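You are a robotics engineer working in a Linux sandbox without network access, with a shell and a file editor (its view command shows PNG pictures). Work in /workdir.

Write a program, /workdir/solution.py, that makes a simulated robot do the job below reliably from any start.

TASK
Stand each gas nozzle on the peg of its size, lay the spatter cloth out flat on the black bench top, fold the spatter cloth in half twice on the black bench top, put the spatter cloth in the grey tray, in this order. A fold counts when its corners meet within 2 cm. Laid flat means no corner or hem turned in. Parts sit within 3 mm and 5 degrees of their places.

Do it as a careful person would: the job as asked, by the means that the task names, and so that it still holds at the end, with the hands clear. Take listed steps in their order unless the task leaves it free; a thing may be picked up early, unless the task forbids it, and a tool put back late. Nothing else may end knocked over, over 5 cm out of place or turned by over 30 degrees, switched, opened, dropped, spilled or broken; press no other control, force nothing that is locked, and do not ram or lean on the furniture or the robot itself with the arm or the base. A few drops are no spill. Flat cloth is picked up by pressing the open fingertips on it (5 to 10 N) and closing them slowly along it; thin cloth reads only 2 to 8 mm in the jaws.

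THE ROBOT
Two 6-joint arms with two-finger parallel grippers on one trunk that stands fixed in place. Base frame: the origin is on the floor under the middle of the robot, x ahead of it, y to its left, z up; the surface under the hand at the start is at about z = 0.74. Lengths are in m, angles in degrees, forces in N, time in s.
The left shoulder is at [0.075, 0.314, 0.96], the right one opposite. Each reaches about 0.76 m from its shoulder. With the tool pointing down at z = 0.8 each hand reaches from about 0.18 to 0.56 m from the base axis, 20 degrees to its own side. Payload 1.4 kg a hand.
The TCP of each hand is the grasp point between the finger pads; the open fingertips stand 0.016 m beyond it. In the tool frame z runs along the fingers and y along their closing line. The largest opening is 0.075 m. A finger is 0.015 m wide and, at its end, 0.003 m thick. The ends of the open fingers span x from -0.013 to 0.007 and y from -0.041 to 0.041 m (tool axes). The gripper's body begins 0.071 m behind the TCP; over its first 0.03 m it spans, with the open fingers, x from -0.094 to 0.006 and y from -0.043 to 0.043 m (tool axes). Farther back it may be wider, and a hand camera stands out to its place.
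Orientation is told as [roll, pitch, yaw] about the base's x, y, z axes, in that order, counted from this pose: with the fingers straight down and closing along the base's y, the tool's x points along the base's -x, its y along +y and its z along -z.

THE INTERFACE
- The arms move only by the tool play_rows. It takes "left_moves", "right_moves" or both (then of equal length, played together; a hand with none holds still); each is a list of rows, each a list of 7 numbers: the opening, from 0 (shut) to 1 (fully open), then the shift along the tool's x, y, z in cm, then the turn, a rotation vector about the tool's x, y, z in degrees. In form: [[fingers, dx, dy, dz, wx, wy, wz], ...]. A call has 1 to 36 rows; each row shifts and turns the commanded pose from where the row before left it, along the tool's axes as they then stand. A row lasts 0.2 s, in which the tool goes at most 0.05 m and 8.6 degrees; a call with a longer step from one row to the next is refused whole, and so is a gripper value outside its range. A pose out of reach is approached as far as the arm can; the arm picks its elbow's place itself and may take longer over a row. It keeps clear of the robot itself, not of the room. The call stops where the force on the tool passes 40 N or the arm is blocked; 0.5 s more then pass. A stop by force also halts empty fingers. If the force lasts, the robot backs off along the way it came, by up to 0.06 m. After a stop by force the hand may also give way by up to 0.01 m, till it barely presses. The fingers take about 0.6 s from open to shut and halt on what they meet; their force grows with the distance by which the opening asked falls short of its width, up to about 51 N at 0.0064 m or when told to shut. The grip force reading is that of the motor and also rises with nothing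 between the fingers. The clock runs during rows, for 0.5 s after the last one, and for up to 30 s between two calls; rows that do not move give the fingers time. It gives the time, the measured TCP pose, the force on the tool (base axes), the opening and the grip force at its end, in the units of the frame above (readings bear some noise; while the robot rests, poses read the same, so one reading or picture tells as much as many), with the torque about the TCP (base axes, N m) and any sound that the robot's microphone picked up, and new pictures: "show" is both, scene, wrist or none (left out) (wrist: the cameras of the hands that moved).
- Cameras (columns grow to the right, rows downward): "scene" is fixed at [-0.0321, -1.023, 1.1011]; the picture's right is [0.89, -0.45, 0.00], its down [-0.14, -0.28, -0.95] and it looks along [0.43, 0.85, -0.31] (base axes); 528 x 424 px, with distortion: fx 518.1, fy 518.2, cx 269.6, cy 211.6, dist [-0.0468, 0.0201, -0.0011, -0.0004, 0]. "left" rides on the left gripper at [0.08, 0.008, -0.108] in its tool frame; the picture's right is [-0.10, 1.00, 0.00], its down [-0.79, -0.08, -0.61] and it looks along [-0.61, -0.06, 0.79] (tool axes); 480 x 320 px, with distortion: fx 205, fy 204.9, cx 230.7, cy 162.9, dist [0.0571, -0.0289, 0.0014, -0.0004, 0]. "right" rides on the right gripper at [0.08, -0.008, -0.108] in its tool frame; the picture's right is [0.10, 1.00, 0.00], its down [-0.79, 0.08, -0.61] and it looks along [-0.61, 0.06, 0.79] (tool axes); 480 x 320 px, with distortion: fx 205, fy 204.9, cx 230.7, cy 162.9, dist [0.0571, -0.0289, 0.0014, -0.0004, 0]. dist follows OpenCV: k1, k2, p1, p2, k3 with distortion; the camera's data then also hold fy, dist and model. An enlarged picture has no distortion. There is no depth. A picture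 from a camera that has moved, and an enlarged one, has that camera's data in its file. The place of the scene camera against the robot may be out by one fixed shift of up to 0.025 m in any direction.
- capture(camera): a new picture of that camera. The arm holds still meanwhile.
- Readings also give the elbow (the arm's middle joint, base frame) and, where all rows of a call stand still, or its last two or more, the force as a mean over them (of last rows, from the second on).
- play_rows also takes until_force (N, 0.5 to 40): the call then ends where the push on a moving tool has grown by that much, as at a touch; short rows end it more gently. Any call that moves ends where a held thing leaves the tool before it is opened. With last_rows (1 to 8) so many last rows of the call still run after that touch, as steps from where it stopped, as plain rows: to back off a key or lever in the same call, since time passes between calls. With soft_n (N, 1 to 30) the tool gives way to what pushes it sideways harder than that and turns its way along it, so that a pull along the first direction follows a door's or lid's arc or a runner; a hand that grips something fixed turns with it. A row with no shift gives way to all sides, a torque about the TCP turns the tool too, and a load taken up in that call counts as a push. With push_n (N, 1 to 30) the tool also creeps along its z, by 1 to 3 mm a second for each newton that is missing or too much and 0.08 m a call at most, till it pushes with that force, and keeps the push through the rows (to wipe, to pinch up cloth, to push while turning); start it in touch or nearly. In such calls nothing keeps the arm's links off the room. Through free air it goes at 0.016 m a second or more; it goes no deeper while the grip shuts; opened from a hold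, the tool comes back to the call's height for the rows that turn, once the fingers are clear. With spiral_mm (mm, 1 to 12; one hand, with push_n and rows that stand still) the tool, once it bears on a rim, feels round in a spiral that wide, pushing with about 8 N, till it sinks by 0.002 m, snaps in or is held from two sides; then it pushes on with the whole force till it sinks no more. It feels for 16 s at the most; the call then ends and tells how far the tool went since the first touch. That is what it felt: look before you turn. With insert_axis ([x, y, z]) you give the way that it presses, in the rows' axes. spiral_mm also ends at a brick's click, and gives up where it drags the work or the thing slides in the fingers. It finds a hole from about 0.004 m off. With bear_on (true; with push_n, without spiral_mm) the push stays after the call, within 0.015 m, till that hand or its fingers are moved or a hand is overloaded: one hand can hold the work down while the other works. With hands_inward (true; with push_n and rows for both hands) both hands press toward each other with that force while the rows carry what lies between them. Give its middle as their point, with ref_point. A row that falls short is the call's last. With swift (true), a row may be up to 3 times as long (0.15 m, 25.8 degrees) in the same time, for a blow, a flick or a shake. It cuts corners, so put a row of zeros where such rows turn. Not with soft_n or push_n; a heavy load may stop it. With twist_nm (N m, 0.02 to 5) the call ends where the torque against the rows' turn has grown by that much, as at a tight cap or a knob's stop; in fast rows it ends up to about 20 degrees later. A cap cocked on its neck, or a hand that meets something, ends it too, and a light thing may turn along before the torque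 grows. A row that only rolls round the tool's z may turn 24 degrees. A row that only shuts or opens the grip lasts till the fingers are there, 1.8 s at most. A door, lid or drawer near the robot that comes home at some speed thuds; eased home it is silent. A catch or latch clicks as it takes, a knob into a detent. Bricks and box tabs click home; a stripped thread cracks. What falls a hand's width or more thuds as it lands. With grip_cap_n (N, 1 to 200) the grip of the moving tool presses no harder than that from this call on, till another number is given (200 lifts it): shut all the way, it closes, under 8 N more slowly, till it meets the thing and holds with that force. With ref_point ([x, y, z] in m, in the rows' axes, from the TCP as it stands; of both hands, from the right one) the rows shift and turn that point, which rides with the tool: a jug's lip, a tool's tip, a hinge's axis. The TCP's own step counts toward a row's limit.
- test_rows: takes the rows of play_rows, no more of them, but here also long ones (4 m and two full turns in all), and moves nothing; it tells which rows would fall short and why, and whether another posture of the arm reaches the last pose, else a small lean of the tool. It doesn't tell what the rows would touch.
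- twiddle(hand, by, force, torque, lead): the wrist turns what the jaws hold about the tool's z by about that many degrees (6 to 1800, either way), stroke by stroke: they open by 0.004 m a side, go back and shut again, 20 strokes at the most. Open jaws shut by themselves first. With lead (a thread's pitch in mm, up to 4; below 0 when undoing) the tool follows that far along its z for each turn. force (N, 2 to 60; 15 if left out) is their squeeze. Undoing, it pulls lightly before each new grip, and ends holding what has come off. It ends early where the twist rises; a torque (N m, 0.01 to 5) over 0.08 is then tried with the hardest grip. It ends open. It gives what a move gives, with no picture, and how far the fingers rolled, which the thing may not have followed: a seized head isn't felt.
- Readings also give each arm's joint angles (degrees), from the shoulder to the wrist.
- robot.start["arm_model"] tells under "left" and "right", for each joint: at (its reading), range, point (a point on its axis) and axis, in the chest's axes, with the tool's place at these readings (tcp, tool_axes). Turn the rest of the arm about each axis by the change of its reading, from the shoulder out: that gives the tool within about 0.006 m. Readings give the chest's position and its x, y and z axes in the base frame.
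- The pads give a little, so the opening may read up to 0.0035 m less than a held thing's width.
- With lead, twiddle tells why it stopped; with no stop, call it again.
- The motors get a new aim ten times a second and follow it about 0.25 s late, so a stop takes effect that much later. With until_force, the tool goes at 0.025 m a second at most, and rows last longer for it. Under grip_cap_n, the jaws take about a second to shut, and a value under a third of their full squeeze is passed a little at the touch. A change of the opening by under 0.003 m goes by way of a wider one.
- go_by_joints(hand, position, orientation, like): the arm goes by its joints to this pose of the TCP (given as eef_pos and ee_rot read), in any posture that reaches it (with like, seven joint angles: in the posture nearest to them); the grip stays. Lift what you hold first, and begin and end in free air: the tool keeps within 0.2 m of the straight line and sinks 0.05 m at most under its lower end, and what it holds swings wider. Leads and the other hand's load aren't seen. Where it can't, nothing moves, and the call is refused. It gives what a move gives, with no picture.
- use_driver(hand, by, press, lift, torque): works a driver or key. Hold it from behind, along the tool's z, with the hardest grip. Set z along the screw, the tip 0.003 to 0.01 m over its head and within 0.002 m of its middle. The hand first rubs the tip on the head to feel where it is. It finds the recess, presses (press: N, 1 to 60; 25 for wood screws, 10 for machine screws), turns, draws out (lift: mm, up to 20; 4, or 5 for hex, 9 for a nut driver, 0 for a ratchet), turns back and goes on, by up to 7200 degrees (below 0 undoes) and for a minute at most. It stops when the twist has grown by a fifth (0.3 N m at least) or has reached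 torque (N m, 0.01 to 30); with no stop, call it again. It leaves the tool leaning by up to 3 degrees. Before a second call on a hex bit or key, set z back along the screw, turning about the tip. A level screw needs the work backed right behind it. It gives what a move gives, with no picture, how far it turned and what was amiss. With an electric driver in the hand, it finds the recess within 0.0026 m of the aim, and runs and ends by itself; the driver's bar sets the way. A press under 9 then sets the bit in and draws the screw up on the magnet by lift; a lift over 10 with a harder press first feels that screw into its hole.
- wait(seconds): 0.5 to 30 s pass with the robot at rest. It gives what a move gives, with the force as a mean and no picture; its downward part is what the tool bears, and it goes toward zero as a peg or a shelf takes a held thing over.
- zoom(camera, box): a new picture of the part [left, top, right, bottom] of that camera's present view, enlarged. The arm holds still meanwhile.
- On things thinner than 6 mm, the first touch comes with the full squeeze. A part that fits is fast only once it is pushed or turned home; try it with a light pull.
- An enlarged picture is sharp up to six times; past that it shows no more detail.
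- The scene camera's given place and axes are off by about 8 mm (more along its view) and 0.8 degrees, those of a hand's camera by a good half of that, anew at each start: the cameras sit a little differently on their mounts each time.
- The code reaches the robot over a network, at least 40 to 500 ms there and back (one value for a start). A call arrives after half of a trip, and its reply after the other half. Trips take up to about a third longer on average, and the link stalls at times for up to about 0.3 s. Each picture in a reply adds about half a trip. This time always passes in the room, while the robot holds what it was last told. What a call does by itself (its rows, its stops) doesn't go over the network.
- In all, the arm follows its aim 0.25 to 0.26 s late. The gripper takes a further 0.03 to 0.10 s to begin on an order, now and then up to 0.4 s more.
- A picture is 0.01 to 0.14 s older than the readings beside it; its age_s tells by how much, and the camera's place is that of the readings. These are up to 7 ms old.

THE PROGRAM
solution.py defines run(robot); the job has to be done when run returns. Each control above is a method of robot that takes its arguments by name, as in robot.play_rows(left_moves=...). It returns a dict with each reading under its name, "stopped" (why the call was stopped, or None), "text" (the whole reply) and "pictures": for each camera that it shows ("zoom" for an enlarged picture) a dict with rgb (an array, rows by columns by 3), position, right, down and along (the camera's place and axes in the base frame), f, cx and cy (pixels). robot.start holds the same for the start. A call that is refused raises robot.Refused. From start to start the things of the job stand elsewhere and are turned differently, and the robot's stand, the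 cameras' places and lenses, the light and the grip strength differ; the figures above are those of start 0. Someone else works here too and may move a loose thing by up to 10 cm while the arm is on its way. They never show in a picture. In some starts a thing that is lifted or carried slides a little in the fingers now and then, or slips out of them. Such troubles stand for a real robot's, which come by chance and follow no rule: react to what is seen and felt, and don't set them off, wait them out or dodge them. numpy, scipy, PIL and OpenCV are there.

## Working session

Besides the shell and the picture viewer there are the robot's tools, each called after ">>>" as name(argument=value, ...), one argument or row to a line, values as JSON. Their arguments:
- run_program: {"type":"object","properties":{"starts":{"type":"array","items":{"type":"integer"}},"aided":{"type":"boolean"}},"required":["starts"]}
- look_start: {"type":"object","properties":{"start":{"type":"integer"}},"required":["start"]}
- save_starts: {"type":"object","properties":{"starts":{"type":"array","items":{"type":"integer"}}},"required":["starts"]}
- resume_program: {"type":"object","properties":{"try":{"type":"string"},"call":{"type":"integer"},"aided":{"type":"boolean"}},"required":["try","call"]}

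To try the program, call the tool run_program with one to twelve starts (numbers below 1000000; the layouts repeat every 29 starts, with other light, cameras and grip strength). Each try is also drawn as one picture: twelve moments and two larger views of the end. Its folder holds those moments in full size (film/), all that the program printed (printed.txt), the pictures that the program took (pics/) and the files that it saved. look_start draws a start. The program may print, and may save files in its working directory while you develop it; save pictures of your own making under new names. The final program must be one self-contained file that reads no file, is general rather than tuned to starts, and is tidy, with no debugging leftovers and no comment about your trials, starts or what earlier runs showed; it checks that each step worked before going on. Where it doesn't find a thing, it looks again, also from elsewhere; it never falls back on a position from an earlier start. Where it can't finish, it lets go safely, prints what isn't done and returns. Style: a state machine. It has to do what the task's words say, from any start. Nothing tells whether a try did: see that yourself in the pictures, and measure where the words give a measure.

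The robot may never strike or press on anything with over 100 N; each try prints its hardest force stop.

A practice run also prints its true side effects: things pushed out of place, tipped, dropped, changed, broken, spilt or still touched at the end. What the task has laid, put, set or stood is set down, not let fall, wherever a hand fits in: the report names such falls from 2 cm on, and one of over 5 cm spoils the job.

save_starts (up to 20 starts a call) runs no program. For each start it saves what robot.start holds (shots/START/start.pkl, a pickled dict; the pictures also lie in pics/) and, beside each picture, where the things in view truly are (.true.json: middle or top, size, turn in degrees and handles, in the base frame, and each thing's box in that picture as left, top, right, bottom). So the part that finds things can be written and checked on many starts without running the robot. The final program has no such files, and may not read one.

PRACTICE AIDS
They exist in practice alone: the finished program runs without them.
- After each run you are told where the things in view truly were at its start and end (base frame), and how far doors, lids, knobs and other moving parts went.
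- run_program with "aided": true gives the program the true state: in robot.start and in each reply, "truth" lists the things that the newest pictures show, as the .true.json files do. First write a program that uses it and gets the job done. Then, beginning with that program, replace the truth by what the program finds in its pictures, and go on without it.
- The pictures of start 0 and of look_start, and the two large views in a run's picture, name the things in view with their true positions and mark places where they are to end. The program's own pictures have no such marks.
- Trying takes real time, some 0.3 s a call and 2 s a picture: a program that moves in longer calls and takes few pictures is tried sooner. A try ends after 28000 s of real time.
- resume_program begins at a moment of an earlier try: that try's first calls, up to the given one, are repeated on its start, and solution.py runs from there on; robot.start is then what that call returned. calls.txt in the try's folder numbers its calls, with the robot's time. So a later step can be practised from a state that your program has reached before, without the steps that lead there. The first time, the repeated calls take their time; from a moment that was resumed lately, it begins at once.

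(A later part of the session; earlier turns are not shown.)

```bash
cd /workdir; cat src/40_hands.py src/50_survey.py
```

```text
# ---------------------------------------------------------------- handling cloth

STILL = [0.0] * 6


class Hands:
    """One or two arms that move in step."""

    def __init__(self, *arms):
        self.arms, self.link = arms, arms[0].link

    def follow(self, legs, grip, step=0.03, **options):
        """Goes through legs of one pose for each arm."""
        counts, last = [], [arm.pose() for arm in self.arms]
        for leg in legs:
            counts.append(max(row_count(np.subtract(p, p0), turn_vector(R0.T @ R), step)
                              for (p0, R0), (p, R) in zip(last, leg)))
            last = leg
        return self.link.play({arm: arm.rows([(*leg[k], grip) for leg in legs], counts=counts)
                               for k, arm in enumerate(self.arms)}, **options)

    def go(self, legs, grip, step=0.03):
        """Like follow, but makes sure that the hands get there."""
        for _ in range(3):
            stopped = self.follow(legs, grip, step)
            if stopped:
                raise Trouble(f'a move was stopped: {stopped}')
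            gaps = [length(arm.pose()[0] - p) for arm, (p, _) in zip(self.arms, legs[-1])]
            if max(gaps) < 0.025:
                return
            legs = legs[-1:]
        raise Trouble('the hands do not get to their places')

    def hover(self, goals, height, opening):
        """Brings the fingertips over (place, axes), by way of a safe height."""
        ends = [tips_at(place, height, R) for place, R in goals]
        poses, legs = [arm.pose() for arm in self.arms], []
        if max(length((p - end)[:2]) for (p, _), (end, _) in zip(poses, ends)) > 0.06:
            legs.append([(at(p, max(p[2], 0.86)), R) for p, R in poses])
            legs.append([([max(end[0], 0.3), end[1] + 0.02 * arm.side, 0.87], R)
                         for arm, (end, R) in zip(self.arms, ends)])
        self.go(legs + [ends], opening / FULL_OPENING, 0.045)

    def nudge(self, changes, grip, count):
        """Rows that shift and turn each arm's command by a small change (base axes)."""
        moves = {}
        for arm, change in zip(self.arms, changes):
            R = arm.reading()[1]
            moves[arm] = [[grip, *(R.T @ change[:3] * 100 / count),
                           *np.degrees(R.T @ change[3:] / count)]] * count
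        return moves

    def play(self, *parts):
        return self.link.play({arm: sum((part[arm] for part in parts), []) for arm in self.arms})

    def grips(self, values):
        return {arm: [[value, *STILL] for value in values] for arm in self.arms}

    def press(self, goals, opening, force, top):
        """Sets the open fingertips down at (place, axes) so that both bear alike."""
        grip = opening / FULL_OPENING
        slopes = [R[2, 1] for _, R in goals]
        goals = [(place, turn(rolling_axis(R) * arm.roll) @ R)
                 for arm, (place, R) in zip(self.arms, goals)]
        for height, step in ((0.04, 0.03), (0.012, 0.015), (0.012, 0.015)):
            self.follow([[tips_at(place, top + height, R) for place, R in goals]], grip, step)
        gaps = [np.r_[tips_at(place, top, R)[0] - arm.pose()[0], turn_vector(R @ arm.pose()[1].T)]
                for arm, (place, R) in zip(self.arms, goals)]
        presses = [arm.yielding(force) for arm in self.arms]
        self.play(self.nudge(gaps, grip, 4), self.nudge(presses, grip, 6), self.grips([grip] * 2))
        rolls = [0.0] * len(self.arms)
        for _ in range(7):
            changes = []
            for k, arm in enumerate(self.arms):
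                lack, lean = force - arm.value('ft_force')[2], arm.tip_moment()
                uneven = abs(lean) > 0.25 * force * opening and lack < force / 2
                if uneven and rolls[k] is not None:
                    turned = rolls[k] * lean < 0
                    roll = -rolls[k] / 2 if turned else rolls[k] or np.sign(lean) * 0.011
                    rolls[k] = roll if abs(roll) > 0.004 else None
                else:
                    roll = 0.0
                changes.append(arm.yielding(np.clip(lack, -6, 6) * (abs(lack) > 2))
                               + np.r_[0, 0, 0, rolling_axis(arm.pose()[1]) * roll])
            if not np.any(changes):
                break
            self.play(self.nudge(changes, grip, 2), self.grips([grip]))
        for arm, slope in zip(self.arms, slopes):
            arm.roll = float(np.clip(arm.pose()[1][2, 1] - slope, -0.035, 0.035))
        return presses

    def pinch(self, goals, opening, force=8.0, top=0.002, draws=None):
        """Presses the open fingertips on the cloth and shuts them slowly along it.

        A hand with a draw moves that way as it shuts, so that one fingertip stands still.
        """
        presses = self.press(goals, opening, force, top)
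        draws = draws or [np.zeros(2)] * len(self.arms)
        for _ in range(3):
            count = int(max(arm.width for arm in self.arms) / 0.0045) + 1
            closing = self.nudge([np.r_[draw * arm.width / 2, 0, 0, 0, 0]
                                  for arm, draw in zip(self.arms, draws)], 0.0, count)
            for arm, rows in closing.items():
                grips = np.linspace(min(1.0, arm.width / FULL_OPENING), 0, count + 1)[1:]
                closing[arm] = [[grip, *row[1:]] for grip, row in zip(grips, rows)]
            if not self.play(closing, self.grips([0.0] * 2)):
                break
            again = self.nudge(presses, 0.0, 4)
            self.play({arm: [[arm.width / FULL_OPENING, *row[1:]] for row in rows]
                       for arm, rows in again.items()})
        self.play(self.nudge([-press for press in presses], 0.0, 3))

    def let_go(self, opening=0.04, rise=0.08):
        grip = opening / FULL_OPENING
        self.play(self.grips([grip * share for share in (0.25, 0.5, 0.75, 1, 1)]))
        self.rise(rise, grip)

    def rise(self, height, grip):
        self.follow([[(p + UP * height, R) for p, R in (arm.pose() for arm in self.arms)]], grip, 0.02)

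    def set_down(self, top, force):
        """Rows that bring the fingertips down on the cloth to bear with this force."""
        return self.nudge([np.r_[0, 0, BENCH + top - arm.tips()[2], 0, 0, 0] + arm.yielding(force)
                           for arm in self.arms], 0.0, 5)

    def slide(self, legs, top, force=4.0):
        """Presses the shut fingertips on the cloth and takes it through legs of (place, axes)."""
        self.hover(legs[0], 0.06, 0.0)
        for _ in range(2):
            self.follow([[tips_at(place, top + 0.012, R) for place, R in legs[0]]], 0.0, 0.015)
        self.play(self.set_down(top, force), self.grips([0.0] * 2))
        for leg in legs[1:]:
            lacks = [np.clip(force - arm.value('ft_force')[2], -4, 3) for arm in self.arms]
            goals = [tips_at(place, arm.tips()[2] - BENCH, R) for arm, (place, R) in zip(self.arms, leg)]
            extra = [arm.yielding(0.7 * lack) for arm, lack in zip(self.arms, lacks)]
            self.follow([[(p + more[:3], turn(more[3:]) @ R)
                          for (p, R), more in zip(goals, extra)]], 0.0, 0.012)
        self.play(self.nudge([np.r_[0, 0, 0.005, 0, 0, 0] - arm.yielding(force)
                              for arm in self.arms], 0.0, 3))
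        self.rise(0.09, 0.0)


# ---------------------------------------------------------------- the survey

class Survey:
    """Finds the peg strip and learns from it how the hands lie against their readings."""

    FIRST_LOOKS = [(0.33, 0.22, 75), (0.33, 0.40, -75), (0.33, 0.05, 75), (0.40, 0.30, 0),
                   (0.25, 0.45, 0), (0.30, -0.05, 0)]
    # along and across the strip, the camera's distance, the hand's yaw
    LEFT_LOOKS = [(0.0, 0.06, 0.3, 70), (-0.03, 0.08, 0.27, -75), (0.05, 0.0, 0.24, -10),
                  (-0.08, -0.02, 0.22, -40)]
    # the hand's place against the strip's near end, its height and its yaw
    RIGHT_LOOKS = [(0.08, -0.2, 0.93, 75), (0.02, -0.13, 0.86, 20), (0.12, -0.1, 0.88, 45),
                   (0.04, -0.17, 0.92, -30)]

    def __init__(self, left, right):
        self.left, self.right = left, right
        self.calibration, self.views = None, []

    @property
    def strip(self):
        return self.calibration.strip

    def make(self):
        self.right.park()
        self.views = [self.find_strip()]
        for x, y, distance, yaw in self.LEFT_LOOKS:
            self.take(self.left.look_at(self.strip.point(x, y), distance, yaw))
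        self.left.park()
        for x, y, z, yaw in self.RIGHT_LOOKS:
            p = at(self.strip.point(-PLATE[0] / 2) + [x, y, 0], z)
            self.take(self.right.look_from(p, yaw))
        return self.refine()

    def find_strip(self):
        for x, y, yaw in self.FIRST_LOOKS:
            view = self.left.look_from([x, y, 0.97], yaw)
            rough = spot_strip(view)
            if rough is None:
                continue
            ways = [Strip(*rough.pose[:2], rough.pose[2] + half) for half in (0, np.pi)]
            fit, strip = max(((way.search(view, (0.012, 0.04)), way) for way in ways),
                             key=lambda pair: pair[0].hits)
            if fit.share > 0.5 and fit.hits > 60:
                self.calibration = Calibration([self.left, self.right], strip)
                self.calibration.add(view, fit)
                return view
        raise Trouble('the peg strip is not to be seen')

    def take(self, view):
        if view is not None:
            self.views.append(view)
            self.learn(view, (0.008, 0.04))

    def learn(self, view, sigma):
        fit = self.strip.search(view.arm.placed(view), sigma)
        if fit.share > 0.5 and fit.hits > 40:
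            self.calibration.add(view, fit)
            return True
        return False

    def refine(self):
        """Goes through all views again with the cameras' mounts measured."""
        arms = [self.left, self.right]
        for arm in arms:
            arm.find_fingers([view for view in self.views if view.arm is arm])
        self.calibration = Calibration(arms, self.strip)
        found = [self.strip.search(view.arm.placed(view), (0.006, 0.02)) for view in self.views]
        good = [(view, fit) for view, fit in zip(self.views, found)
                if fit.share > 0.5 and fit.hits > 40]
        self.calibration.add_all(good)
        return all(sum(view.arm is arm for view, _ in good) >= 2 for arm in arms)
```

```bash
cd /workdir; cat src/70_cloth.py
```

```text
# ---------------------------------------------------------------- working the cloth

class Pinch:
    """How a corner is taken: the jaws' opening and where they are set against its hems."""

    def __init__(self, opening, along, inward, layers=1):
        self.opening, self.along, self.inward, self.layers = opening, along, inward, layers
        self.top = 0.0015 * layers

    def place(self, corner):
        return corner.inside(self.along, self.inward)

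    def goal(self, arm, corner):
        """Both fingertips on the cloth, closing along the first hem."""
        place = self.place(corner)
        return place, arm.tilted(place, wrapped(heading(corner.ways[0]) + 90, 180))

    def find(self, view, guess):
        return guess.on_outline(cloth_edges(view, BENCH + self.top), 0.05)

    def holds(self, arm):
        return arm.width > 0.0009


class FlapPinch(Pinch):
    """For a corner that lies on top of other cloth."""

    def find(self, view, guess):
        return guess.on_cloth(view)


class EdgePinch:
    """One fingertip on the bench and one on the layers, closing across their edge."""

    def __init__(self, opening, bite, layers):
        self.opening, self.bite, self.layers = opening, bite, layers
        self.top = 0.0006 * layers

    def goal(self, edge, R):
        inward = edge.ways[1]
        slope = 2 * self.top / self.opening * np.sign(R[:2, 1] @ inward)
        return edge.inside(0, self.bite - self.opening / 2), turn(rolling_axis(R) * slope) @ R

    def holds(self, arm):
        return arm.width > 0.0016 * self.layers - 0.0012


class ClothWork:
    """Lays the cloth flat, folds it and puts it in the tray."""

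    HEM = Pinch(0.034, 0.022, 0.012)
    FLAP = FlapPinch(0.045, 0.031, 0.011, layers=2)
    MIDDLE = Pinch(0.04, 0.0, 0.02)
    DOUBLE = EdgePinch(0.042, 0.024, layers=2)
    PACKET = EdgePinch(0.052, 0.035, layers=4)

    def __init__(self, left, right, room):
        self.left, self.right, self.room = left, right, room
        self.arms = (left, right)
        self.hands = Hands(left, right)
        self.near = max(0.225, room.strip.point(-PLATE[0] / 2)[0] - 0.007)
        self.middle = room.strip.p[1] - 0.275

    # ---- looking

    def look(self, arm, around=None, margin=0.0):
        view = arm.look(around, margin)
        view.hide(self.room.strip.space())
        return view

    def find_tray(self):
        for x, y, yaw in ((0.08, -0.28, -80), (0.0, -0.42, 0), (0.1, -0.1, -80), (0.15, -0.5, -20)):
            view = self.right.look_from([self.near + x, self.middle + y, 1.01], yaw, 0.0)
            self.room.add(view)
            tray = Tray(view)
            if tray.found:
                self.room.tray = tray
                return
        raise Trouble('the tray is not to be seen')

    def overview(self):
        """The cloth's outline as the left camera sees it."""
        self.right.park()
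        views = []
        for x, y, yaw in ((0.03, 0.0, 0), (0.12, 0.1, -25), (0.1, -0.08, 20), (0.05, 0.25, -60)):
            self.left.look_from([self.near + x, max(self.middle, -0.06) + y, 0.99], yaw, 0.0)
            views.append(self.look(self.left))
            self.room.add(views[-1])
            outline = Outline(views)
            if outline.found and outline.whole:
                break
        if not outline.found:
            raise Trouble('the cloth is not to be seen')
        return outline

    def find_corner(self, arm, guess, pinch):
        """The corner as seen from where the hand is, else from the sides."""
        for yaw in (None, -70 * arm.side, 0, 70 * arm.side):
            if yaw is None and not clear_of_stand(arm.camera(), guess.p - [0.02, 0]):
                continue
            if yaw is not None:
                place = [max(guess.p[0], 0.27), guess.p[1] + 0.02 * np.sign(yaw)]
                arm.travel(*arm.stretched(place, 0.11, pointing(yaw)), height=0.86)
            corner = pinch.find(self.look(arm, [at(guess.p, BENCH)], 0.09), guess)
            if corner is not None:
                return corner
        raise Trouble('a corner of the cloth is not where it was')

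    # ---- taking hold

    def take(self, corners, pinch):
        """Pinches the cloth at a corner for each arm named; gives the corners as they lay."""
        corners = dict(corners)
        todo = list(corners)
        for attempt in range(3):
            hands = Hands(*todo)
            hands.hover([pinch.goal(arm, corners[arm]) for arm in todo], 0.075, pinch.opening)
            for arm in todo:
                corners[arm] = self.find_corner(arm, corners[arm], pinch)
            hands.pinch([pinch.goal(arm, corners[arm]) for arm in todo], pinch.opening,
                        8.0 + attempt, pinch.top)
            todo = [arm for arm in todo if not pinch.holds(arm)]
            if not todo:
                return corners
            Hands(*todo).let_go(pinch.opening, 0.04)
        raise Trouble('the fingers get no hold on the cloth')

    def carry(self, hands, legs, step=0.025):
        hands.go(legs, 0.0, step)
        if min(arm.width for arm in hands.arms) < 0.0004:
            raise Trouble('the cloth has slipped out')

    def abreast(self, places, height, axes):
        """Poses with the fingertips over two places, both tilted forward as far as reach asks."""
        for tilt in range(0, 91, 5):
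            forward = turn([0, -np.radians(tilt), 0])
            poses = [tips_at(place, height, forward @ R) for place, R in zip(places, axes)]
            if all(arm.reaches(*pose) for arm, pose in zip(self.arms, poses)):
                return poses
        raise Trouble('the hands do not reach far enough')

    # ---- laying flat

    def choose_place(self):
        """Picks the place for the flat cloth that leaves the most room round it."""
        clearance = self.room.clearances()

        def worth(y):
            sides = round_trip(rectangle((self.near + SHORT / 2 - 0.015, y), 0, SHORT - 0.03, LONG))
            return min(clearance(sides).min(), 0.04) - 0.05 * abs(y)

        self.middle = max(self.room.strip.p[1] - np.arange(0.24, 0.34, 0.004), key=worth)

    def take_turned_hem(self, outline):
        """Takes the free corner and the flap that the other end of its long hem forms."""
        found = outline.long_hem()
        if found is None:
            raise Trouble('the cloth shows no corner')
        free, flap = found
        flap = Corner(flap.p, flap.ways[::-1])
        first, second = self.arms if flap.p[1] > free.p[1] else self.arms[::-1]
        self.take({first: flap}, self.FLAP)
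        place, R = first.tips(), first.pose()[1]
        aside = first.stretched(free.inside(0.32, 0.08), 0.12, pointing(heading(rolling_axis(R)) / 2))
        self.carry(Hands(first), [[tips_at(place, 0.045, R)], [aside]], 0.02)
        self.take({second: free}, self.HEM)
        Hands(second).rise(0.06, 0.0)
        return 0.375, [0.035 * (arm is first) for arm in self.arms]

    def take_near_hem(self, outline):
        self.take(zip(self.arms, outline.corners()), self.HEM)
        return min(0.39, length(self.left.tips() - self.right.tips()) + 0.005), [0.0, 0.0]

    DRAPE = [(0.12, 0.2), (0.22, 0.34), (0.36, 0.34), (0.36, 0.31), (0.27, 0.25), (0.12, 0.085),
             (0.013, 0.01)]

    def drape(self, span, leads):
        """Lifts the cloth by its near hem till it hangs, and lays it down toward the robot."""
        legs = [self.abreast([(self.near + x + lead * (height < 0.2), self.middle + arm.side * span / 2)
                              for arm, lead in zip(self.arms, leads)],
                             height, [pointing(0)] * 2) for x, height in self.DRAPE]
        self.carry(self.hands, legs[:3], 0.03)
        self.carry(self.hands, legs[3:], 0.02)
        self.hands.let_go(0.045, 0.07)

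    def smooth(self):
        """Presses on both near corners and draws them apart, which undoes the pinches' ridges."""
        corners = []
        for arm in self.arms:
            guess = Corner(arm.tips()[:2] + [-0.012, 0.025 * arm.side],
                           [np.array([0.0, -arm.side]), np.array([1.0, 0.0])])
            corners.append(self.find_corner(arm, guess, self.HEM))
        starts = [corner.inside(0.013, 0.016) for corner in corners]
        pull = np.clip((LONG - length(corners[0].p - corners[1].p)) / 2, 0, 0.03) + 0.01
        way = unit(starts[0] - starts[1])
        self.hands.slide([[(start + share * (way * pull * arm.side - [0.008, 0]), pointing(0))
                           for arm, start in zip(self.arms, starts)] for share in (0, 0.5, 1)],
                         0.0015, 3.0)

    def lay_flat(self, outline):
        self.choose_place()
        open_out = outline.area > 0.75 * LONG * SHORT
        self.drape(*(self.take_near_hem if open_out else self.take_turned_hem)(outline))

    @staticmethod
    def sides(corners):
        """The lengths of the near, right, far and left side."""
        return np.array([length(corners[k].p - corners[k - 3].p) for k in range(4)])

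    def is_flat(self, outline):
        corners = outline.corners()
        return (np.all(self.sides(corners) > np.array([LONG, SHORT] * 2) - 0.014)
                and max(corner.blunt for corner in corners) < 0.009)

    # ---- folding

    LAYING = [(0.12, 0.99), (0.32, 0.88), (0.56, 0.65), (0.8, 0.28), (1.0, 0.0)]

    def lay_down(self, hands, leg, hang, end):
        """Lowers hanging cloth along an arc, so that its hems trail; leg(share, height)."""
        self.carry(hands, [leg(0.0, hang + 0.035)], 0.02)
        self.carry(hands, [leg(share, end + (hang - end) * rise) for share, rise in self.LAYING], 0.015)
        hands.let_go(0.02)

    @staticmethod
    def middle_of(first, second, side):
        """The middle of the edge between two corners; the cloth lies on this side of it."""
        way = unit(second.p - first.p)
        return Corner((first.p + second.p) / 2, [way, across(way) * side])

    @staticmethod
    def onto_edge(edge, edges):
        along, inward = ((edges - edge.p) @ np.array(edge.ways).T).T
        inward = inward[(np.abs(along) < 0.015) & (np.abs(inward) < 0.05)]
        if len(inward) == 0:
            raise Trouble('an edge of the cloth is not where it was')
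        return Corner(edge.inside(0, np.median(inward)), edge.ways)

    LEAD, END_TILT, END_X = 0.003, 35, 0.3

    def fold_first(self, corners):
        """Lifts the cloth by the middles of its short sides and lays it down toward the robot."""
        pinch, hands = self.MIDDLE, self.hands
        sides = {self.left: (corners[0], corners[3]), self.right: (corners[1], corners[2])}

        def goal(arm, edge):
            place = edge.inside(self.LEAD, pinch.inward)
            return place, arm.tilted(place, heading(edge.ways[1]))

        goals = [goal(arm, self.middle_of(*ends, -arm.side)) for arm, ends in sides.items()]
        hands.hover(goals, 0.075, pinch.opening)
        for k, (arm, ends) in enumerate(sides.items()):
            edges = cloth_edges(self.look(arm))
            sides[arm] = [end.on_outline(edges, 0.05, (0.01, 0.06)) or end for end in ends]
            goals[k] = goal(arm, self.onto_edge(self.middle_of(*sides[arm], -arm.side), edges))
        self.note = sides, goals
        hands.pinch(goals, pinch.opening, 8.0, pinch.top)
        if not all(pinch.holds(arm) for arm in self.arms):
            raise Trouble('the fingers get no hold on the cloth')
        span, hang = length(self.left.tips() - self.right.tips()) + 0.005, SHORT / 2 - 0.018
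        self.carry(hands, [[tips_at(place, hang + 0.035, R) for place, R in goals]], 0.02)
        end = max(self.END_X, self.near + 0.01)

        def leg(share, height):
            tilt = turn([0, -np.radians(self.END_TILT * share), 0])
            return self.abreast([(end + 0.25 * (1 - share), self.middle + arm.side * span / 2)
                                 for arm in self.arms],
                                height, [tilt @ pointing(-90 * arm.side) for arm in self.arms])

        self.lay_down(hands, leg, hang, 0.012)

    def corners_for(self, arm, corners, layers):
        """The corners again, as this hand's camera sees them from over the middle."""
        (self.right if arm is self.left else self.left).park()
        arm.look_from(at((corners[0].p + corners[1].p) / 2 + [0.04, 0], BENCH + 0.23), 0, 0.0)
        edges = cloth_edges(self.look(arm), BENCH + 0.0015 * layers)
        return [corner.on_outline(edges, 0.05, (0.015, 0.07)) or corner for corner in corners]

    SECOND_LEAD, DRAW, LEAST_TILT = 0.01, 1.0, 20

    def fold_second(self, corners):
        """Lifts the doubled cloth by the middles of its long sides and lays it toward the tray."""
        pinch = self.DOUBLE
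        near, far = self.arms if self.middle < 0.02 else self.arms[::-1]
        hands, edges = Hands(near, far), {}
        for arm in self.arms:
            seen = self.corners_for(arm, corners, 2)
            edges[arm] = (self.middle_of(seen[0], seen[1], 1) if arm is near
                          else self.middle_of(seen[3], seen[2], -1))
            edges[arm].p = edges[arm].inside(-self.SECOND_LEAD, 0)
        end = max(self.middle - 0.19, -0.17)
        axes = {}
        for arm, edge in edges.items():
            yaw, axes[arm] = heading(edge.ways[0] * arm.side), None
            tilts = [arm.tilt_for(place, 0.0, yaw, self.LEAST_TILT)
                     for place in (edge.p, (edge.p[0], end))]
            axes[arm] = yaw, max(tilts)

        def goals():
            return [pinch.goal(edges[arm], pointing(*axes[arm])) for arm in hands.arms]

        hands.hover([(place + [0, 0.1 * arm.side], R) for arm, (place, R) in zip(hands.arms, goals())],
                    0.08, pinch.opening)
        hands.hover(goals(), 0.06, pinch.opening)
        for arm in hands.arms:
            view = self.look(arm, [at(edges[arm].p, BENCH)], 0.07)
            edges[arm] = self.onto_edge(edges[arm], cloth_edges(view, BENCH + 0.003 + 0.004 * (arm is near)))
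        self.note = edges
        hands.pinch(goals(), pinch.opening, 8.0, pinch.top,
                    [edges[arm].ways[1] * self.DRAW for arm in hands.arms])
        if not all(pinch.holds(arm) for arm in self.arms):
            raise Trouble('the fingers get no hold on the doubled cloth')
        starts = [arm.tips()[:2] for arm in hands.arms]
        span, hang = length(starts[1] - starts[0]), LONG / 2 + self.SECOND_LEAD - 0.003
        middle = (starts[0][0] + starts[1][0]) / 2

        def poses(places, height):
            yaw = heading(places[1] - places[0])
            return [tips_at(place, height, pointing(
                yaw - 90 * arm.side, arm.tilt_for(place, height, yaw - 90 * arm.side, axes[arm][1])))
                for arm, place in zip(hands.arms, places)]

        def leg(share, height):
            return poses(np.array([(middle + span * half, end + 0.27 * (1 - share))
                                   for half in (-0.5, 0.5)]), height)

        self.carry(hands, [poses(starts, height) for height in (0.06, hang + 0.035)], 0.02)
        self.lay_down(hands, leg, hang, 0.014)

    # ---- into the tray

    def packet(self):
        """The folded cloth's corners as the right camera sees them, starting at its right side."""
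        self.left.park()
        tray = self.room.tray
        self.right.look_from(at(tray.p - tray.way * 0.26 - [0.13, 0], 0.96), 0, 0.0)
        outline = Outline([self.look(self.right)], BENCH + 0.005)
        if not outline.found:
            raise Trouble('the cloth is not to be seen')
        return outline.corners(90)

    def line_up(self, corners):
        """Slides the folded cloth in line with the tray; tells whether that was needed."""
        tray = self.room.tray
        middle = np.mean([corner.p for corner in corners], axis=0)
        edge = (corners[0].p + corners[1].p) / 2
        wanted = (tray.p - edge) @ across(tray.way) / across(tray.way)[0]
        shift = np.clip(wanted, self.near + 0.1 - middle[0], self.near + 0.25 - middle[0])
        if abs(shift) < 0.03:
            return False
        places = np.linspace(middle, middle + [shift, 0], 3) + [0.03 * np.sign(shift), 0]
        R = self.right.tilted(places[places[:, 0].argmax()], 0)
        Hands(self.right).slide([[(place, R)] for place in places], 0.006)
        return True

    def put_in_tray(self, corners):
        """Draws the folded cloth by the middle of its right side low over the tray's rim."""
        arm, tray, pinch = self.right, self.room.tray, self.PACKET
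        hands, edge = Hands(arm), self.middle_of(corners[0], corners[1], 1)
        for attempt in range(3):
            R = arm.tilted(edge.p, heading(edge.ways[0]))
            hands.hover([pinch.goal(edge, R)], 0.075, pinch.opening)
            view = self.look(arm, [at(edge.p, BENCH)], 0.07)
            edge = self.onto_edge(edge, cloth_edges(view, BENCH + 0.008))
            hands.pinch([pinch.goal(edge, R)], pinch.opening, 8.0 + attempt, pinch.top, [edge.ways[1]])
            if pinch.holds(arm):
                break
            hands.let_go(pinch.opening, 0.04)
        else:
            raise Trouble('the fingers get no hold on the folded cloth')
        legs = [[tips_at(arm.tips(), 0.035, arm.pose()[1])]]
        legs += [[arm.stretched(tray.p + tray.way * far, height, pointing(tray.yaw))]
                 for far, height in ((-0.16, 0.075), (0.03, 0.08), (0.08, 0.05), (0.08, 0.02))]
        self.carry(hands, legs[:3])
        self.carry(hands, legs[3:], 0.015)
        hands.let_go(0.03, 0.14)
```

```bash
cd /workdir; cat src/60_nozzles.py dev/y4.py dev/y6.py dev/ylib.py dev/hook.py dev/y.sh
```

```text
# ---------------------------------------------------------------- standing the nozzles

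def nozzle_grasp(size, foot, R):
    """The TCP that holds the round foot of an upright nozzle just behind the fingertips."""
    height = nozzle_height(size) / 4 + 0.005 * length(R[:2, 2])
    return foot + UP * height - R[:, 2] * (TIP - 0.006)


def nozzle_opening(size, room):
    return 2 * (nozzle_radius(size) + room)


class NozzleWork:
    """Finds the nozzles and stands them on their pegs with one hand."""

    # along and across the strip, the hand's yaw
    LOOKS = [(-0.09, 0.15, 0), (0.07, 0.17, 60), (0.04, 0.15, -60), (-0.16, 0.26, 45),
             (0.0, 0.33, 60), (0.0, -0.08, -50), (-0.2, 0.02, 0)]
    HOVER = 0.075

    def __init__(self, arm, strip, room):
        self.arm, self.strip, self.room = arm, strip, room
        self.loose, self.seated = {}, set()

    def search(self):
        """Looks round until every nozzle is accounted for."""
        self.loose = {}
        for x, y, yaw in self.LOOKS:
            view = self.arm.look_at(self.strip.point(x, y), 0.3, yaw)
            if view is None:
                continue
            self.room.add(view)
            clearance = self.room.clearances(low_things=False)
            for spot in brown_spots(view):
                known = any(length((spot - other.p)[:2]) < 0.025 for other in self.loose.values())
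                if not known and not self.strip.covers(spot) and clearance([spot])[0] > -0.01:
                    nozzle = self.identify(spot)
                    if nozzle is not None and nozzle.size not in self.seated:
                        self.loose[nozzle.size] = nozzle
            if len(self.loose) + len(self.seated) == len(SIZES):
                break

    def identify(self, place, margin=0.04):
        """The nozzle that an enlarged picture shows near this place, or None."""
        view = self.arm.look([at(place, BENCH + 0.02)], margin)
        spots = [spot for spot in brown_spots(view) if length((spot - place)[:2]) < 0.025]
        if not spots:
            return None
        nozzle = standing_nozzle(view, min(spots, key=lambda spot: length((spot - place)[:2])))
        return nozzle if nozzle.fits else None

    def best_yaw(self, size, foot, tilt, room, liked, clearance):
        """The yaw that keeps the hand clearest of other things there, with that clearance."""
        others = [(other.size, other.p) for other in self.loose.values() if other.size != size]
        others += [(other, self.strip.seat(other)) for other in self.seated]
        body = gripper_points(nozzle_opening(size, room))
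        outward, options = heading(foot - self.arm.chain.shoulder), []
        for yaw in outward + np.arange(-100, 101, 10):
            R = pointing(yaw, tilt)
            points = body @ R.T + nozzle_grasp(size, foot, R)
            gaps = [0.012, (clearance(points) + 0.2 * (points[:, 2] - BENCH)).min() - 0.01]
            for other, p in others:
                beside = np.linalg.norm((points - p)[:, :2], axis=1) - nozzle_radius(other)
                gaps.append(np.maximum(beside, points[:, 2] - p[2] - nozzle_height(other)).min())
            if foot[2] < BENCH + PLATE[2] / 2:
                beside = np.abs((points - self.strip.p) @ self.strip.R) - PLATE * [0.5, 0.5, 1]
                gaps.append(beside.max(1).min())
            options.append((min(gaps) - abs(yaw - liked) * 3e-5, yaw))
        for gap, yaw in sorted(options, reverse=True):
            R = pointing(yaw, tilt)
            p = nozzle_grasp(size, foot, R)
            if self.arm.reaches(p, R) and self.arm.reaches(p + UP * self.HOVER, R):
                return gap, yaw
        return -np.inf, outward

    def plan(self, nozzle):
        """The worth of the best way to move this nozzle, and the hand's axes at both ends."""
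        clearance = self.room.clearances(low_things=False)
        seat, plans = self.strip.seat(nozzle.size), []
        for tilt in (0, 10, 20, 28, 35, 41, 46, 49):
            put_gap, put_yaw = self.best_yaw(nozzle.size, seat, tilt, 0.005, 0, clearance)
            if put_gap > -np.inf:
                gap, yaw = self.best_yaw(nozzle.size, nozzle.p, tilt, 0.008, put_yaw, clearance)
                plans.append((min(gap, put_gap, 0.008), pointing(yaw, tilt), pointing(put_yaw, tilt)))
                if plans[-1][0] >= 0.008:
                    break
        return max(plans, key=lambda plan: plan[0])

    def choose(self):
        """The largest nozzle that can be taken freely, else the one with the most room."""
        options = []
        for size in sorted(self.loose, reverse=True):
            options.append((*self.plan(self.loose[size]), size))
            if options[-1][0] >= 0.008:
                break
        worth, take_R, put_R, size = max(options, key=lambda option: option[0])
        if worth < -0.01:
            raise Trouble('no nozzle can be taken')
        return size, take_R, put_R

    def take(self, size, R):
        """Picks the nozzle up; gives its foot and axis in the tool's axes."""
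        arm, opening = self.arm, nozzle_opening(size, 0.008)
        nozzle = self.loose.pop(size)
        above = nozzle_grasp(size, nozzle.p, R) + UP * self.HOVER
        arm.travel(above, R, opening / FULL_OPENING, height=0.84)
        for height in (0.03, 0.0):
            nozzle = self.identify(nozzle.p, 0.03)
            if nozzle is None or nozzle.size != size:
                raise Trouble(f'the {size} mm nozzle is not where it was')
            goal = nozzle_grasp(size, nozzle.p, R) + UP * height
            arm.move(goal + UP * 0.003, R, step=0.012, tries=1)
        arm.move(goal, R, step=0.005, within=0.002)
        p, R = arm.pose()
        arm.set_grip(0.0, grip_cap_n=self.GRIP)
        if abs(arm.width - 2 * nozzle_radius(size) + 0.001) > 0.003:
            self.release(size)
            raise Trouble(f'the {size} mm nozzle is not in the fingers')
        foot = R.T @ (nozzle.p - p) * [1, 0, 1]
        arm.move(p + UP * self.HOVER, R, step=0.02, tries=1)
        return foot, unit(R.T @ UP * [1, 0, 1])

    GRIP = 200

    def holds(self, size):
        if self.arm.width < 2 * nozzle_radius(size) - 0.008:
            raise Trouble(f'the {size} mm nozzle has slipped out')

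    def aim(self, size, foot, axis):
        """The pose that seats the held nozzle, from pictures of the peg and of the fingers."""
        arm = self.arm
        view = arm.look()
        fit = self.strip.fit(view, (0.002, 0.008), (6, 4, 3, 2))
        change = fit.x if fit.share > 0.4 and fit.hits > 30 else np.zeros(6)
        back = turn(change[3:]).T
        top = self.strip.seat(size) + UP * PEG_HEIGHT
        top = view.p + back @ (top - view.p - change[:3])
        p, R = view.tool_p, view.tool_R
        view = arm.look([p + R @ (foot + axis * 0.015)], 0.028)
        held = Nozzle(view, size, p + R @ foot, R @ axis, [0.001, 0.001, 0.003, 0.03, 0.03, 0.001],
                      (20, 12, 7, 4, 2.5))
        self.seen = fit, held, R.T @ (held.p - p) - foot
        if held.fits:
            foot, axis = R.T @ (held.p - p), R.T @ held.axis
        R = turn(np.cross(R @ axis, back @ UP)) @ R
        return top - UP * PEG_HEIGHT - R @ foot, R

    def put(self, size, R, foot, axis):
        arm = self.arm
        home = self.strip.seat(size) - R @ foot
        arm.travel(home + UP * 0.065, R, height=0.84)
        for _ in range(3):
            self.holds(size)
            arm.move(home + UP * (PEG_HEIGHT + 0.018), R, step=0.015, within=0.004, tries=2)
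            self.holds(size)
            home, R = self.aim(size, foot, axis)
            if self.insert(home, R):
                self.release(size)
                return
        self.release(size)
        raise Trouble(f'the {size} mm nozzle does not go on its peg')

    def insert(self, home, R):
        """Lowers the nozzle over the peg; tells whether it went home."""
        arm = self.arm
        for height in (0.01, 0.005, 0.003, 0.003, 0.003, 0.003, 0.003):
            arm.move(home + UP * (PEG_HEIGHT + height), R, step=0.005, tries=1)
            if height < 0.004 and length((arm.pose()[0] - home)[:2]) < 0.0007:
                break
        for height in (0.009, 0.0, -0.002):
            arm.move(home + UP * height, R, step=0.003, tries=1)
        if (arm.pose()[0] - home)[2] > 0.006:
            arm.play([[0.0, *STILL]] * 3, push_n=10, spiral_mm=4,
                     insert_axis=[float(value) for value in R.T @ -UP])
        return (arm.pose()[0] - home)[2] < 0.006

    def release(self, size):
        grip = nozzle_opening(size, 0.005) / FULL_OPENING
        p, R = self.arm.pose()
        self.arm.set_grip(grip * FULL_OPENING)
        self.arm.move(p + UP * 0.065, R, step=0.015, tries=1)

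    def sits(self, size):
        """Whether an enlarged picture shows the right nozzle down on this peg."""
        seat = self.strip.seat(size)
        view = self.arm.look([seat + UP * 0.02], 0.035)
        nozzle = standing_nozzle(view, seat, seat[2], [size])
        self.sat = nozzle
        return nozzle.fits and length(nozzle.p - seat) < 0.006

    def move_one(self):
        size, take_R, put_R = self.choose()
        self.put(size, put_R, *self.take(size, take_R))
        if not self.sits(size):
            raise Trouble(f'the {size} mm nozzle is not seen on its peg')
        self.seated.add(size)
SEED = 0
def creep(arm, v):
    R = arm.reading()[1]; arm.play([[0.0, *(R.T @ np.array(v) * 100), 0, 0, 0]])
NAMES = dict(zip(SIZES, 'ten thirteen sixteen nineteen twenty-two twenty-five'.split()))
def true_off(N, size):
    y.L.look(); T = y.spy.pics[-1]['truth']
    t = [t for t in T if t['name'].startswith(NAMES[size] + ' millimetre gas')]
    if not t: return None
    t = t[0]; c = np.array(t.get('centre', t.get('middle')))
    return m1(c - N.strip.seat(size) - UP * nozzle_height(size) / 2), t.get('tilt')
def insert(N, home, R, size, off):
    arm = y.L; top = home + UP * PEG_HEIGHT + off; n0 = y.spy.n
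    E = lambda: top - arm.pose()[0]
    arm.move(top + UP * .01, R, step=.004, tries=1)
    for k in range(12):
        e = E(); dz = np.clip(e[2] + .0025, -.002, .001)
        if length(e[:2]) < .0007 and dz > -.001: break
        creep(arm, at(np.clip(.55 * e, -.002, .002), dz))
    log('   above', m1(-E()), true_off(N, size)); s = f'a{k}'
    z0, sent = arm.pose()[0][2], 0.0
    lag = lambda: arm.pose()[0][2] - z0 + sent
    for k in range(12):
        creep(arm, at(.5 * E(), -.0015)); sent += .0015
        if lag() > .004 or E()[2] > .006: break
    t = true_off(N, size); log('   touch', m1(-E()), t, m1(lag())); s += f' e{m1(-E())} T{t}'
    if E()[2] < .006:
        zc = arm.pose()[0][2]
        pts = [np.zeros(2)] + [direction(a) * .0015 for a in range(0, 360, 60)] + [direction(a) * .003 for a in range(0, 360, 30)]
        for i, q in enumerate(pts):
            for _ in range(3):
                e = E()[:2] + q
                if length(e) < .0006 and _: break
                dz = -.001 if arm.value('ft_force')[2] < 3 else .0007 if arm.value('ft_force')[2] > 7 else 0
                creep(arm, at(np.clip(.7 * e, -.0015, .0015), dz))
                if arm.pose()[0][2] < zc - .003: break
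            log('   pt', i, m1(q), m1(-E()), true_off(N, size) if size in (25, 13) else '')
            if arm.pose()[0][2] < zc - .003: break
        s += f' pt{i}'
    for k in range(8):
        z = arm.pose()[0][2]; creep(arm, [0, 0, -.003])
        if arm.value('ft_force')[2] > 8 and z - arm.pose()[0][2] < .001: break
    t = true_off(N, size); log('   end', m1(arm.pose()[0] - home), t)
    both(size, f't{round(np.degrees(np.arccos(-R[2,2])))}', s.replace(', ', ','), f'z{m1(arm.pose()[0] - home)[2]} Tz{t and t[0][2]} c{y.spy.n - n0}')
    return (arm.pose()[0] - home)[2] < .007
def put(N, size, R, foot, axis):
    arm = N.arm; home = N.strip.seat(size) - R @ foot
    arm.travel(home + UP * 0.065, R, height=0.84)
    for k in range(2):
        N.holds(size)
        arm.move(home + UP * (PEG_HEIGHT + 0.018), R, step=0.012, within=0.004, tries=2); N.holds(size)
        home, R = N.aim(size, foot, axis)
        if insert(N, home, R, size, np.zeros(3)): break
    N.release(size)
def nozzles2(y):
    NozzleWork.put = put
    N = NozzleWork(y.L, y.strip, y.room); y.R.park(); N.search()
    for _ in range(7):
        if len(N.seated) == 6: break
        try:
            if not N.loose: N.search()
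            if not N.loose: break
            N.move_one()
        except Trouble as t:
            both(f"#{y.spy.n}", 'TROUBLE', t); N.search()
    y.L.park()
def go(y):
    y.calibrate(); nozzles2(y)
def tsides(k): return np.array([length((k[i] - k[i-3])[:2]) for i in range(4)])
def short(k): return mm(tsides(k) - [LONG, SHORT] * 2)
def tflat(k): return min(short(k)) > -10
def cs(v): return str(v).replace(', ', ',')
def gaps(k):
    d = lambda i, j: cs(mm(k[i, :2] - k[j, :2]))
    return f'{d(0,3)}{d(1,2)}'
def gaps2(k):
    d = lambda i, j: cs(mm(k[i, :2] - k[j, :2]))
    return f'max {max(mm([length(a-b) for a in k for b in k]))} 0-1{d(0,1)} 3-2{d(3,2)} 0-3{d(0,3)} 1-2{d(1,2)} z{cs(mm(k[:,2]-.74))}'
def K(tag=''): return y.cloth(tag, log)
def pn(h, r, goals, *a, **k): y.pw = cs([m1(arm.width) for arm in h.arms]); y.pws.append(y.pw)
def setup(y):
    y.pws = []
    global both
    old = both
    def both(*a): (log if ' pinch' in str(a[0]) else old)(*a)
    wrap(Hands, 'pinch', pn)
    y.calibrate(); W = ClothWork(y.L, y.R, y.room); y.L.park(); W.find_tray()
    def carried(w, r, hands, legs, *a):
        if legs[-1][0][0][2] > .9:
            k = K('hang'); y.hang = k, [a.tips() for a in hands.arms], [round(np.degrees(np.arccos(-a.pose()[1][2, 2]))) for a in hands.arms]
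            log('  hang', mm(y.hang[1]), y.hang[2])
    wrap(ClothWork, 'carry', carried)
    def letting(h, *a):
        for arm in h.arms: arm.look([arm.tips()], .06)
        y.held = K('held')
    wrap(Hands, 'let_go', before=letting)
    return W
def flatten(W, passes=4):
    for n in range(passes):
        O = W.overview(); c = O.corners()
        if n and tflat(k): return c
        y.pws.clear()
        try:
            W.lay_flat(O); k0 = K('laid'); h, t, tl = y.hang
            s = f"#{y.spy.n} {''.join(y.pws)} hang{cs(mm([t[0][2]-h[3,2], t[1][2]-h[2,2]]))} dx{cs(mm([h[3,0]-t[0][0], h[2,0]-t[1][0]]))} t{tl[0]} laid{cs(short(k0))}"
            try: W.smooth()
            except Trouble as t: s += ' nosmooth'
            k = K('smoothed'); both(s, cs(short(k)), mm(y.spy.thing('spatter')['top_z'] - .74))
        except Trouble as t:
            both(f'#{y.spy.n} T', t); W.hands.let_go(); k = K()
    return W.overview().corners()
def folds(W, c):
    y.pws.clear(); W.fold_first(c); k = K('f1'); h = y.hang[0]
    both(f'#{y.spy.n} f1', y.pws[-1], 'dz', cs(mm([h[0,2]-h[3,2], h[1,2]-h[2,2]])), gaps(k), 'z', cs(mm(k[:, 2] - .74)))
    c = W.overview().corners(); log('  seen', mm(W.sides(c)))
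    try: W.fold_second(c)
    finally: both(f'#{y.spy.n} p2', y.pws[1:])
    k = K('f2'); h = y.hang[0]; both(f'#{y.spy.n} f2 hangz', cs(mm(h[:, 2] - .74)), y.hang[2], gaps2(k))
    c = W.packet(); log('  seen', mm(W.sides(c)))
    if W.line_up(c): both('slid', gaps2(K())); c = W.packet()
    W.put_in_tray(c); y.R.look(); y.R.park(); both(f'#{y.spy.n} tray', y.pws[-1], gaps2(K()))
def go(y):
    W = setup(y)
    ClothWork.END_TILT, ClothWork.END_X = (35, .3) if y.k in (1, 3, 10, 16, 2, 6) else (10, .25)
    ClothWork.DRAW = 1.0 if y.k in (1, 5, 10, 14, 2, 9, 28, 16) else 0.0
    folds(W, flatten(W))

import glob, re
def mm(v): return (np.array(v, float) * 1000).round().astype(int).tolist()
def m1(v): return (np.array(v, float) * 1000).round(1).tolist()
def wrap(cls, name, after=None, before=None):
    f = getattr(cls, name)
    def g(self, *a, **k):
        if before: before(self, *a, **k)
        r = f(self, *a, **k)
        if after: after(self, r, *a, **k)
        return r
    setattr(cls, name, g)
class Y:
    def __init__(s, robot):
        s.spy = Spy(robot); s.link = Link(s.spy)
        s.L, s.R = Arm(s.link, 'left'), Arm(s.link, 'right')
        s.k = int(re.findall(r'start(\d+)', os.getcwd())[-1])
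    def calibrate(s):
        old = sorted(glob.glob(f'/workdir/runs/*_start{s.k}/cal.pkl'))
        if old:
            s.L.offsets, s.L.shift, s.R.offsets, s.R.shift, pose = pickle.load(open(old[-1], 'rb')); s.strip = Strip(*pose)
        else:
            v = Survey(s.L, s.R); v.make(); s.strip = v.strip
            pickle.dump((s.L.offsets, s.L.shift, s.R.offsets, s.R.shift, s.strip.pose), open('cal.pkl', 'wb'))
        s.room = Room(s.strip)
    def cloth(s, tag='', say=both):
        s.link.picture('scene'); c = s.spy.thing('spatter'); k = np.array(c['own_corners'])
        d = lambda i, j: mm(k[i, :2] - k[j, :2])
        if tag.startswith('f1'): t = f'gaps {d(0,3)} {d(1,2)}'
        elif tag.startswith('f2'): t = f'max {max(mm([length(a-b) for a in k for b in k]))} 0-1 {d(0,1)} 3-2 {d(3,2)} 0-3 {d(0,3)} 1-2 {d(1,2)}'
        else: t = f'sides {mm([length(k[i] - k[i-3]) for i in range(4)])} c0 {mm(k[0]-[0,0,.74])}'
        say(f'#{s.spy.n}', tag, t, c['lies_open'], mm(c['top_z'] - .74)); log('   corners', mm(k))
        return k
def run(robot):
    global y
    y = Y(robot)
    try: go(y)
    except Trouble as t: both(f'#{y.spy.n} TROUBLE', t); log(traceback.format_exc())
    except Exception: both(traceback.format_exc()[-900:])
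    y.spy.save(); both('real', round(time.time() - T0))
def pinch_note(h, r, goals, *a, **k):
    both(f'#{y.spy.n} pinch', [(arm.name[0], m1(arm.width)) for arm in h.arms])
    log('   tips off', [mm(arm.tips() - at(g[0], BENCH)) for arm, g in zip(h.arms, goals)])
wrap(Hands, 'pinch', pinch_note)
def nozzles(y):
    N = NozzleWork(y.L, y.strip, y.room); y.R.park(); st = {}
    def chosen(n, r): st['n'] = y.spy.n; st['t'] = f"{r[0]} t{round(np.degrees(np.arccos(-r[1][2,2])))} y{round(heading(rolling_axis(r[1])))},{round(heading(rolling_axis(r[2])))}"
    wrap(NozzleWork, 'choose', chosen)
    def aimed(n, r, size, *a): f, h, d = n.seen; st['t'] += f" w{m1(y.L.width - 2 * nozzle_radius(size))} cam{mm(f.x[:3])} {f.share:.1f} in{m1(d)} {h.share:.1f}"
    wrap(NozzleWork, 'aim', aimed)
    def inserted(n, r, home, R): st['t'] += f" end{m1(y.L.pose()[0] - home)} F{y.L.value('ft_force')[2]} c{y.spy.n - st['m']}"
    wrap(NozzleWork, 'insert', inserted, lambda *a: st.update(m=y.spy.n))
    N.search(); both('found', sorted(N.loose), y.spy.n)
    for _ in range(8):
        if len(N.seated) == 6: break
        try:
            if not N.loose: N.search()
            if not N.loose: break
            N.move_one(); both(f"#{st['n']}", st['t'], f'{N.sat.share:.1f}')
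        except Trouble as t:
            both(f"#{st['n']}", st['t'], 'TROUBLE', t); N.search()
    y.L.park()
def cloth(y, upto=9):
    W = ClothWork(y.L, y.R, y.room); y.L.park(); W.find_tray()
    for k in range(4):
        O = W.overview(); c = O.corners()
        if k: both('  seen', mm(W.sides(c)), mm([q.blunt for q in c]), W.is_flat(O))
        if W.is_flat(O) or k == 3: break
        W.lay_flat(O); y.cloth('laid')
    if upto < 1 or O.area < .9 * LONG * SHORT: return
    W.fold(c, W.FIRST_FOLD, SHORT, False); y.cloth('f1'); both('  used', mm(W.note['used']), 'moved', mm(np.subtract(W.note['far2'], W.note['far'])))
    c = W.overview().corners(); both('  seen', mm(W.sides(c)))
    if upto < 2: return
    W.turn_round(c); y.cloth('f1 turned')
    c = W.overview().corners(); both('  seen', mm(W.sides(c)), mm(c[0].p), mm(c[3].p))
    W.fold(c, W.SECOND_FOLD, LONG, True); y.cloth('f2'); both('  moved', mm(np.subtract(W.note['far2'], W.note['far'])))
    c = W.packet(); both('  seen', mm(W.sides(c)))
    if W.line_up(c): y.cloth('f2 slid'); c = W.packet()
    W.put_in_tray(c); y.R.look(); y.R.park(); y.cloth('f2 tray')


# ================================================================ dev hook
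import pickle, time, sys, traceback, os
np.set_printoptions(precision=4, suppress=True, linewidth=200)
LOG = open('log.txt', 'w', buffering=1)
T0 = time.time()
MODEL = None
def log(*a): print(*a, file=LOG)
def both(*a): log(*a); print(*a, flush=True)
class Spy:
    def __init__(s, robot):
        s.robot, s.Refused = robot, robot.Refused
        s.start = dict(robot.start); s.n = 0; s.pics = []; s.last = s.start
        s.truth = {}; s.note(s.start)
        if 'arm_model' not in s.start:
            s.start['arm_model'] = MODEL
    def note(s, r):
        for t in r.get('truth') or []:
            s.truth[t['name'] + (' floor' if t['name'] == 'grey tray' and 'top' in t else '')] = t
    def thing(s, n):
        for k, t in s.truth.items():
            if k.startswith(n): return t
    def __getattr__(s, name):
        f = getattr(s.robot, name)
        def call(**kw):
            r = f(**kw); s.n += 1; s.note(r)
            if 'time_s' in r: s.last = r
            opt = {k: (len(v) if k.endswith('moves') else v) for k, v in kw.items()}
            txt = ''
            if name in ('play_rows', 'wait', 'go_by_joints'):
                for h in ('left', 'right'):
                    if h + '_moves' in kw or name == 'wait' or kw.get('hand') == h:
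                        txt += f" | {h[0]} {r[h+'_eef_pos']} {r[h+'_ee_rot']} F{r[h+'_ft_force']} w{r[h+'_gripper_width']} {r[h+'_finger_force']}"
                x = {k: v for k, v in r.items() if not k.startswith(('left_', 'right_', 'chest', 'time_s', 'text', 'truth', 'pictures')) and v and 'joints allow' not in k}
                if x: txt += f' {x}'
            log(f"#{s.n} t={s.last.get('time_s')} {name} {opt}{txt}")
            for cam, p in (r.get('pictures') or {}).items():
                s.pics.append(dict(p, n=s.n, cam=kw.get('camera', cam), box=kw.get('box'), truth=r.get('truth'),
                                   state={k: v for k, v in s.last.items() if k not in ('pictures', 'text', 'arm_model', 'truth')}))
            return r
        return call
    def save(s):
        pickle.dump(s.pics, open('log.pkl', 'wb'))
def draw_strip(view, strip, name):
    im = cv2.resize(view.rgb, None, fx=2, fy=2, interpolation=cv2.INTER_CUBIC)
    for body in [PLATE_BODY] + PEG_HEADS:
        pts, _ = outline(view, body, view.R.T @ strip.R, view.R.T @ (strip.p - view.p), 4)
        if len(pts):
            for u in view.pixels(pts @ strip.R.T + strip.p): cv2.circle(im, tuple(int(a) for a in np.clip(u * 2 + .5, -9, 9999)), 1, (255, 0, 255), -1)
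    im[cv2.resize(view.hidden, None, fx=2, fy=2) > 0] //= 2
    cv2.imwrite(name, im[..., ::-1])
#!/bin/bash
# y.sh experiment.py : lib + hook + ylib + experiment
cd /workdir; python - <<P > /tmp/model.py
import pickle; print('MODEL =',repr(pickle.load(open('shots/0/start.pkl','rb'))['arm_model']))
P
cat src/[1-8]*.py dev/hook.py /tmp/model.py dev/ylib.py $1 > solution.py; python -m py_compile solution.py
```

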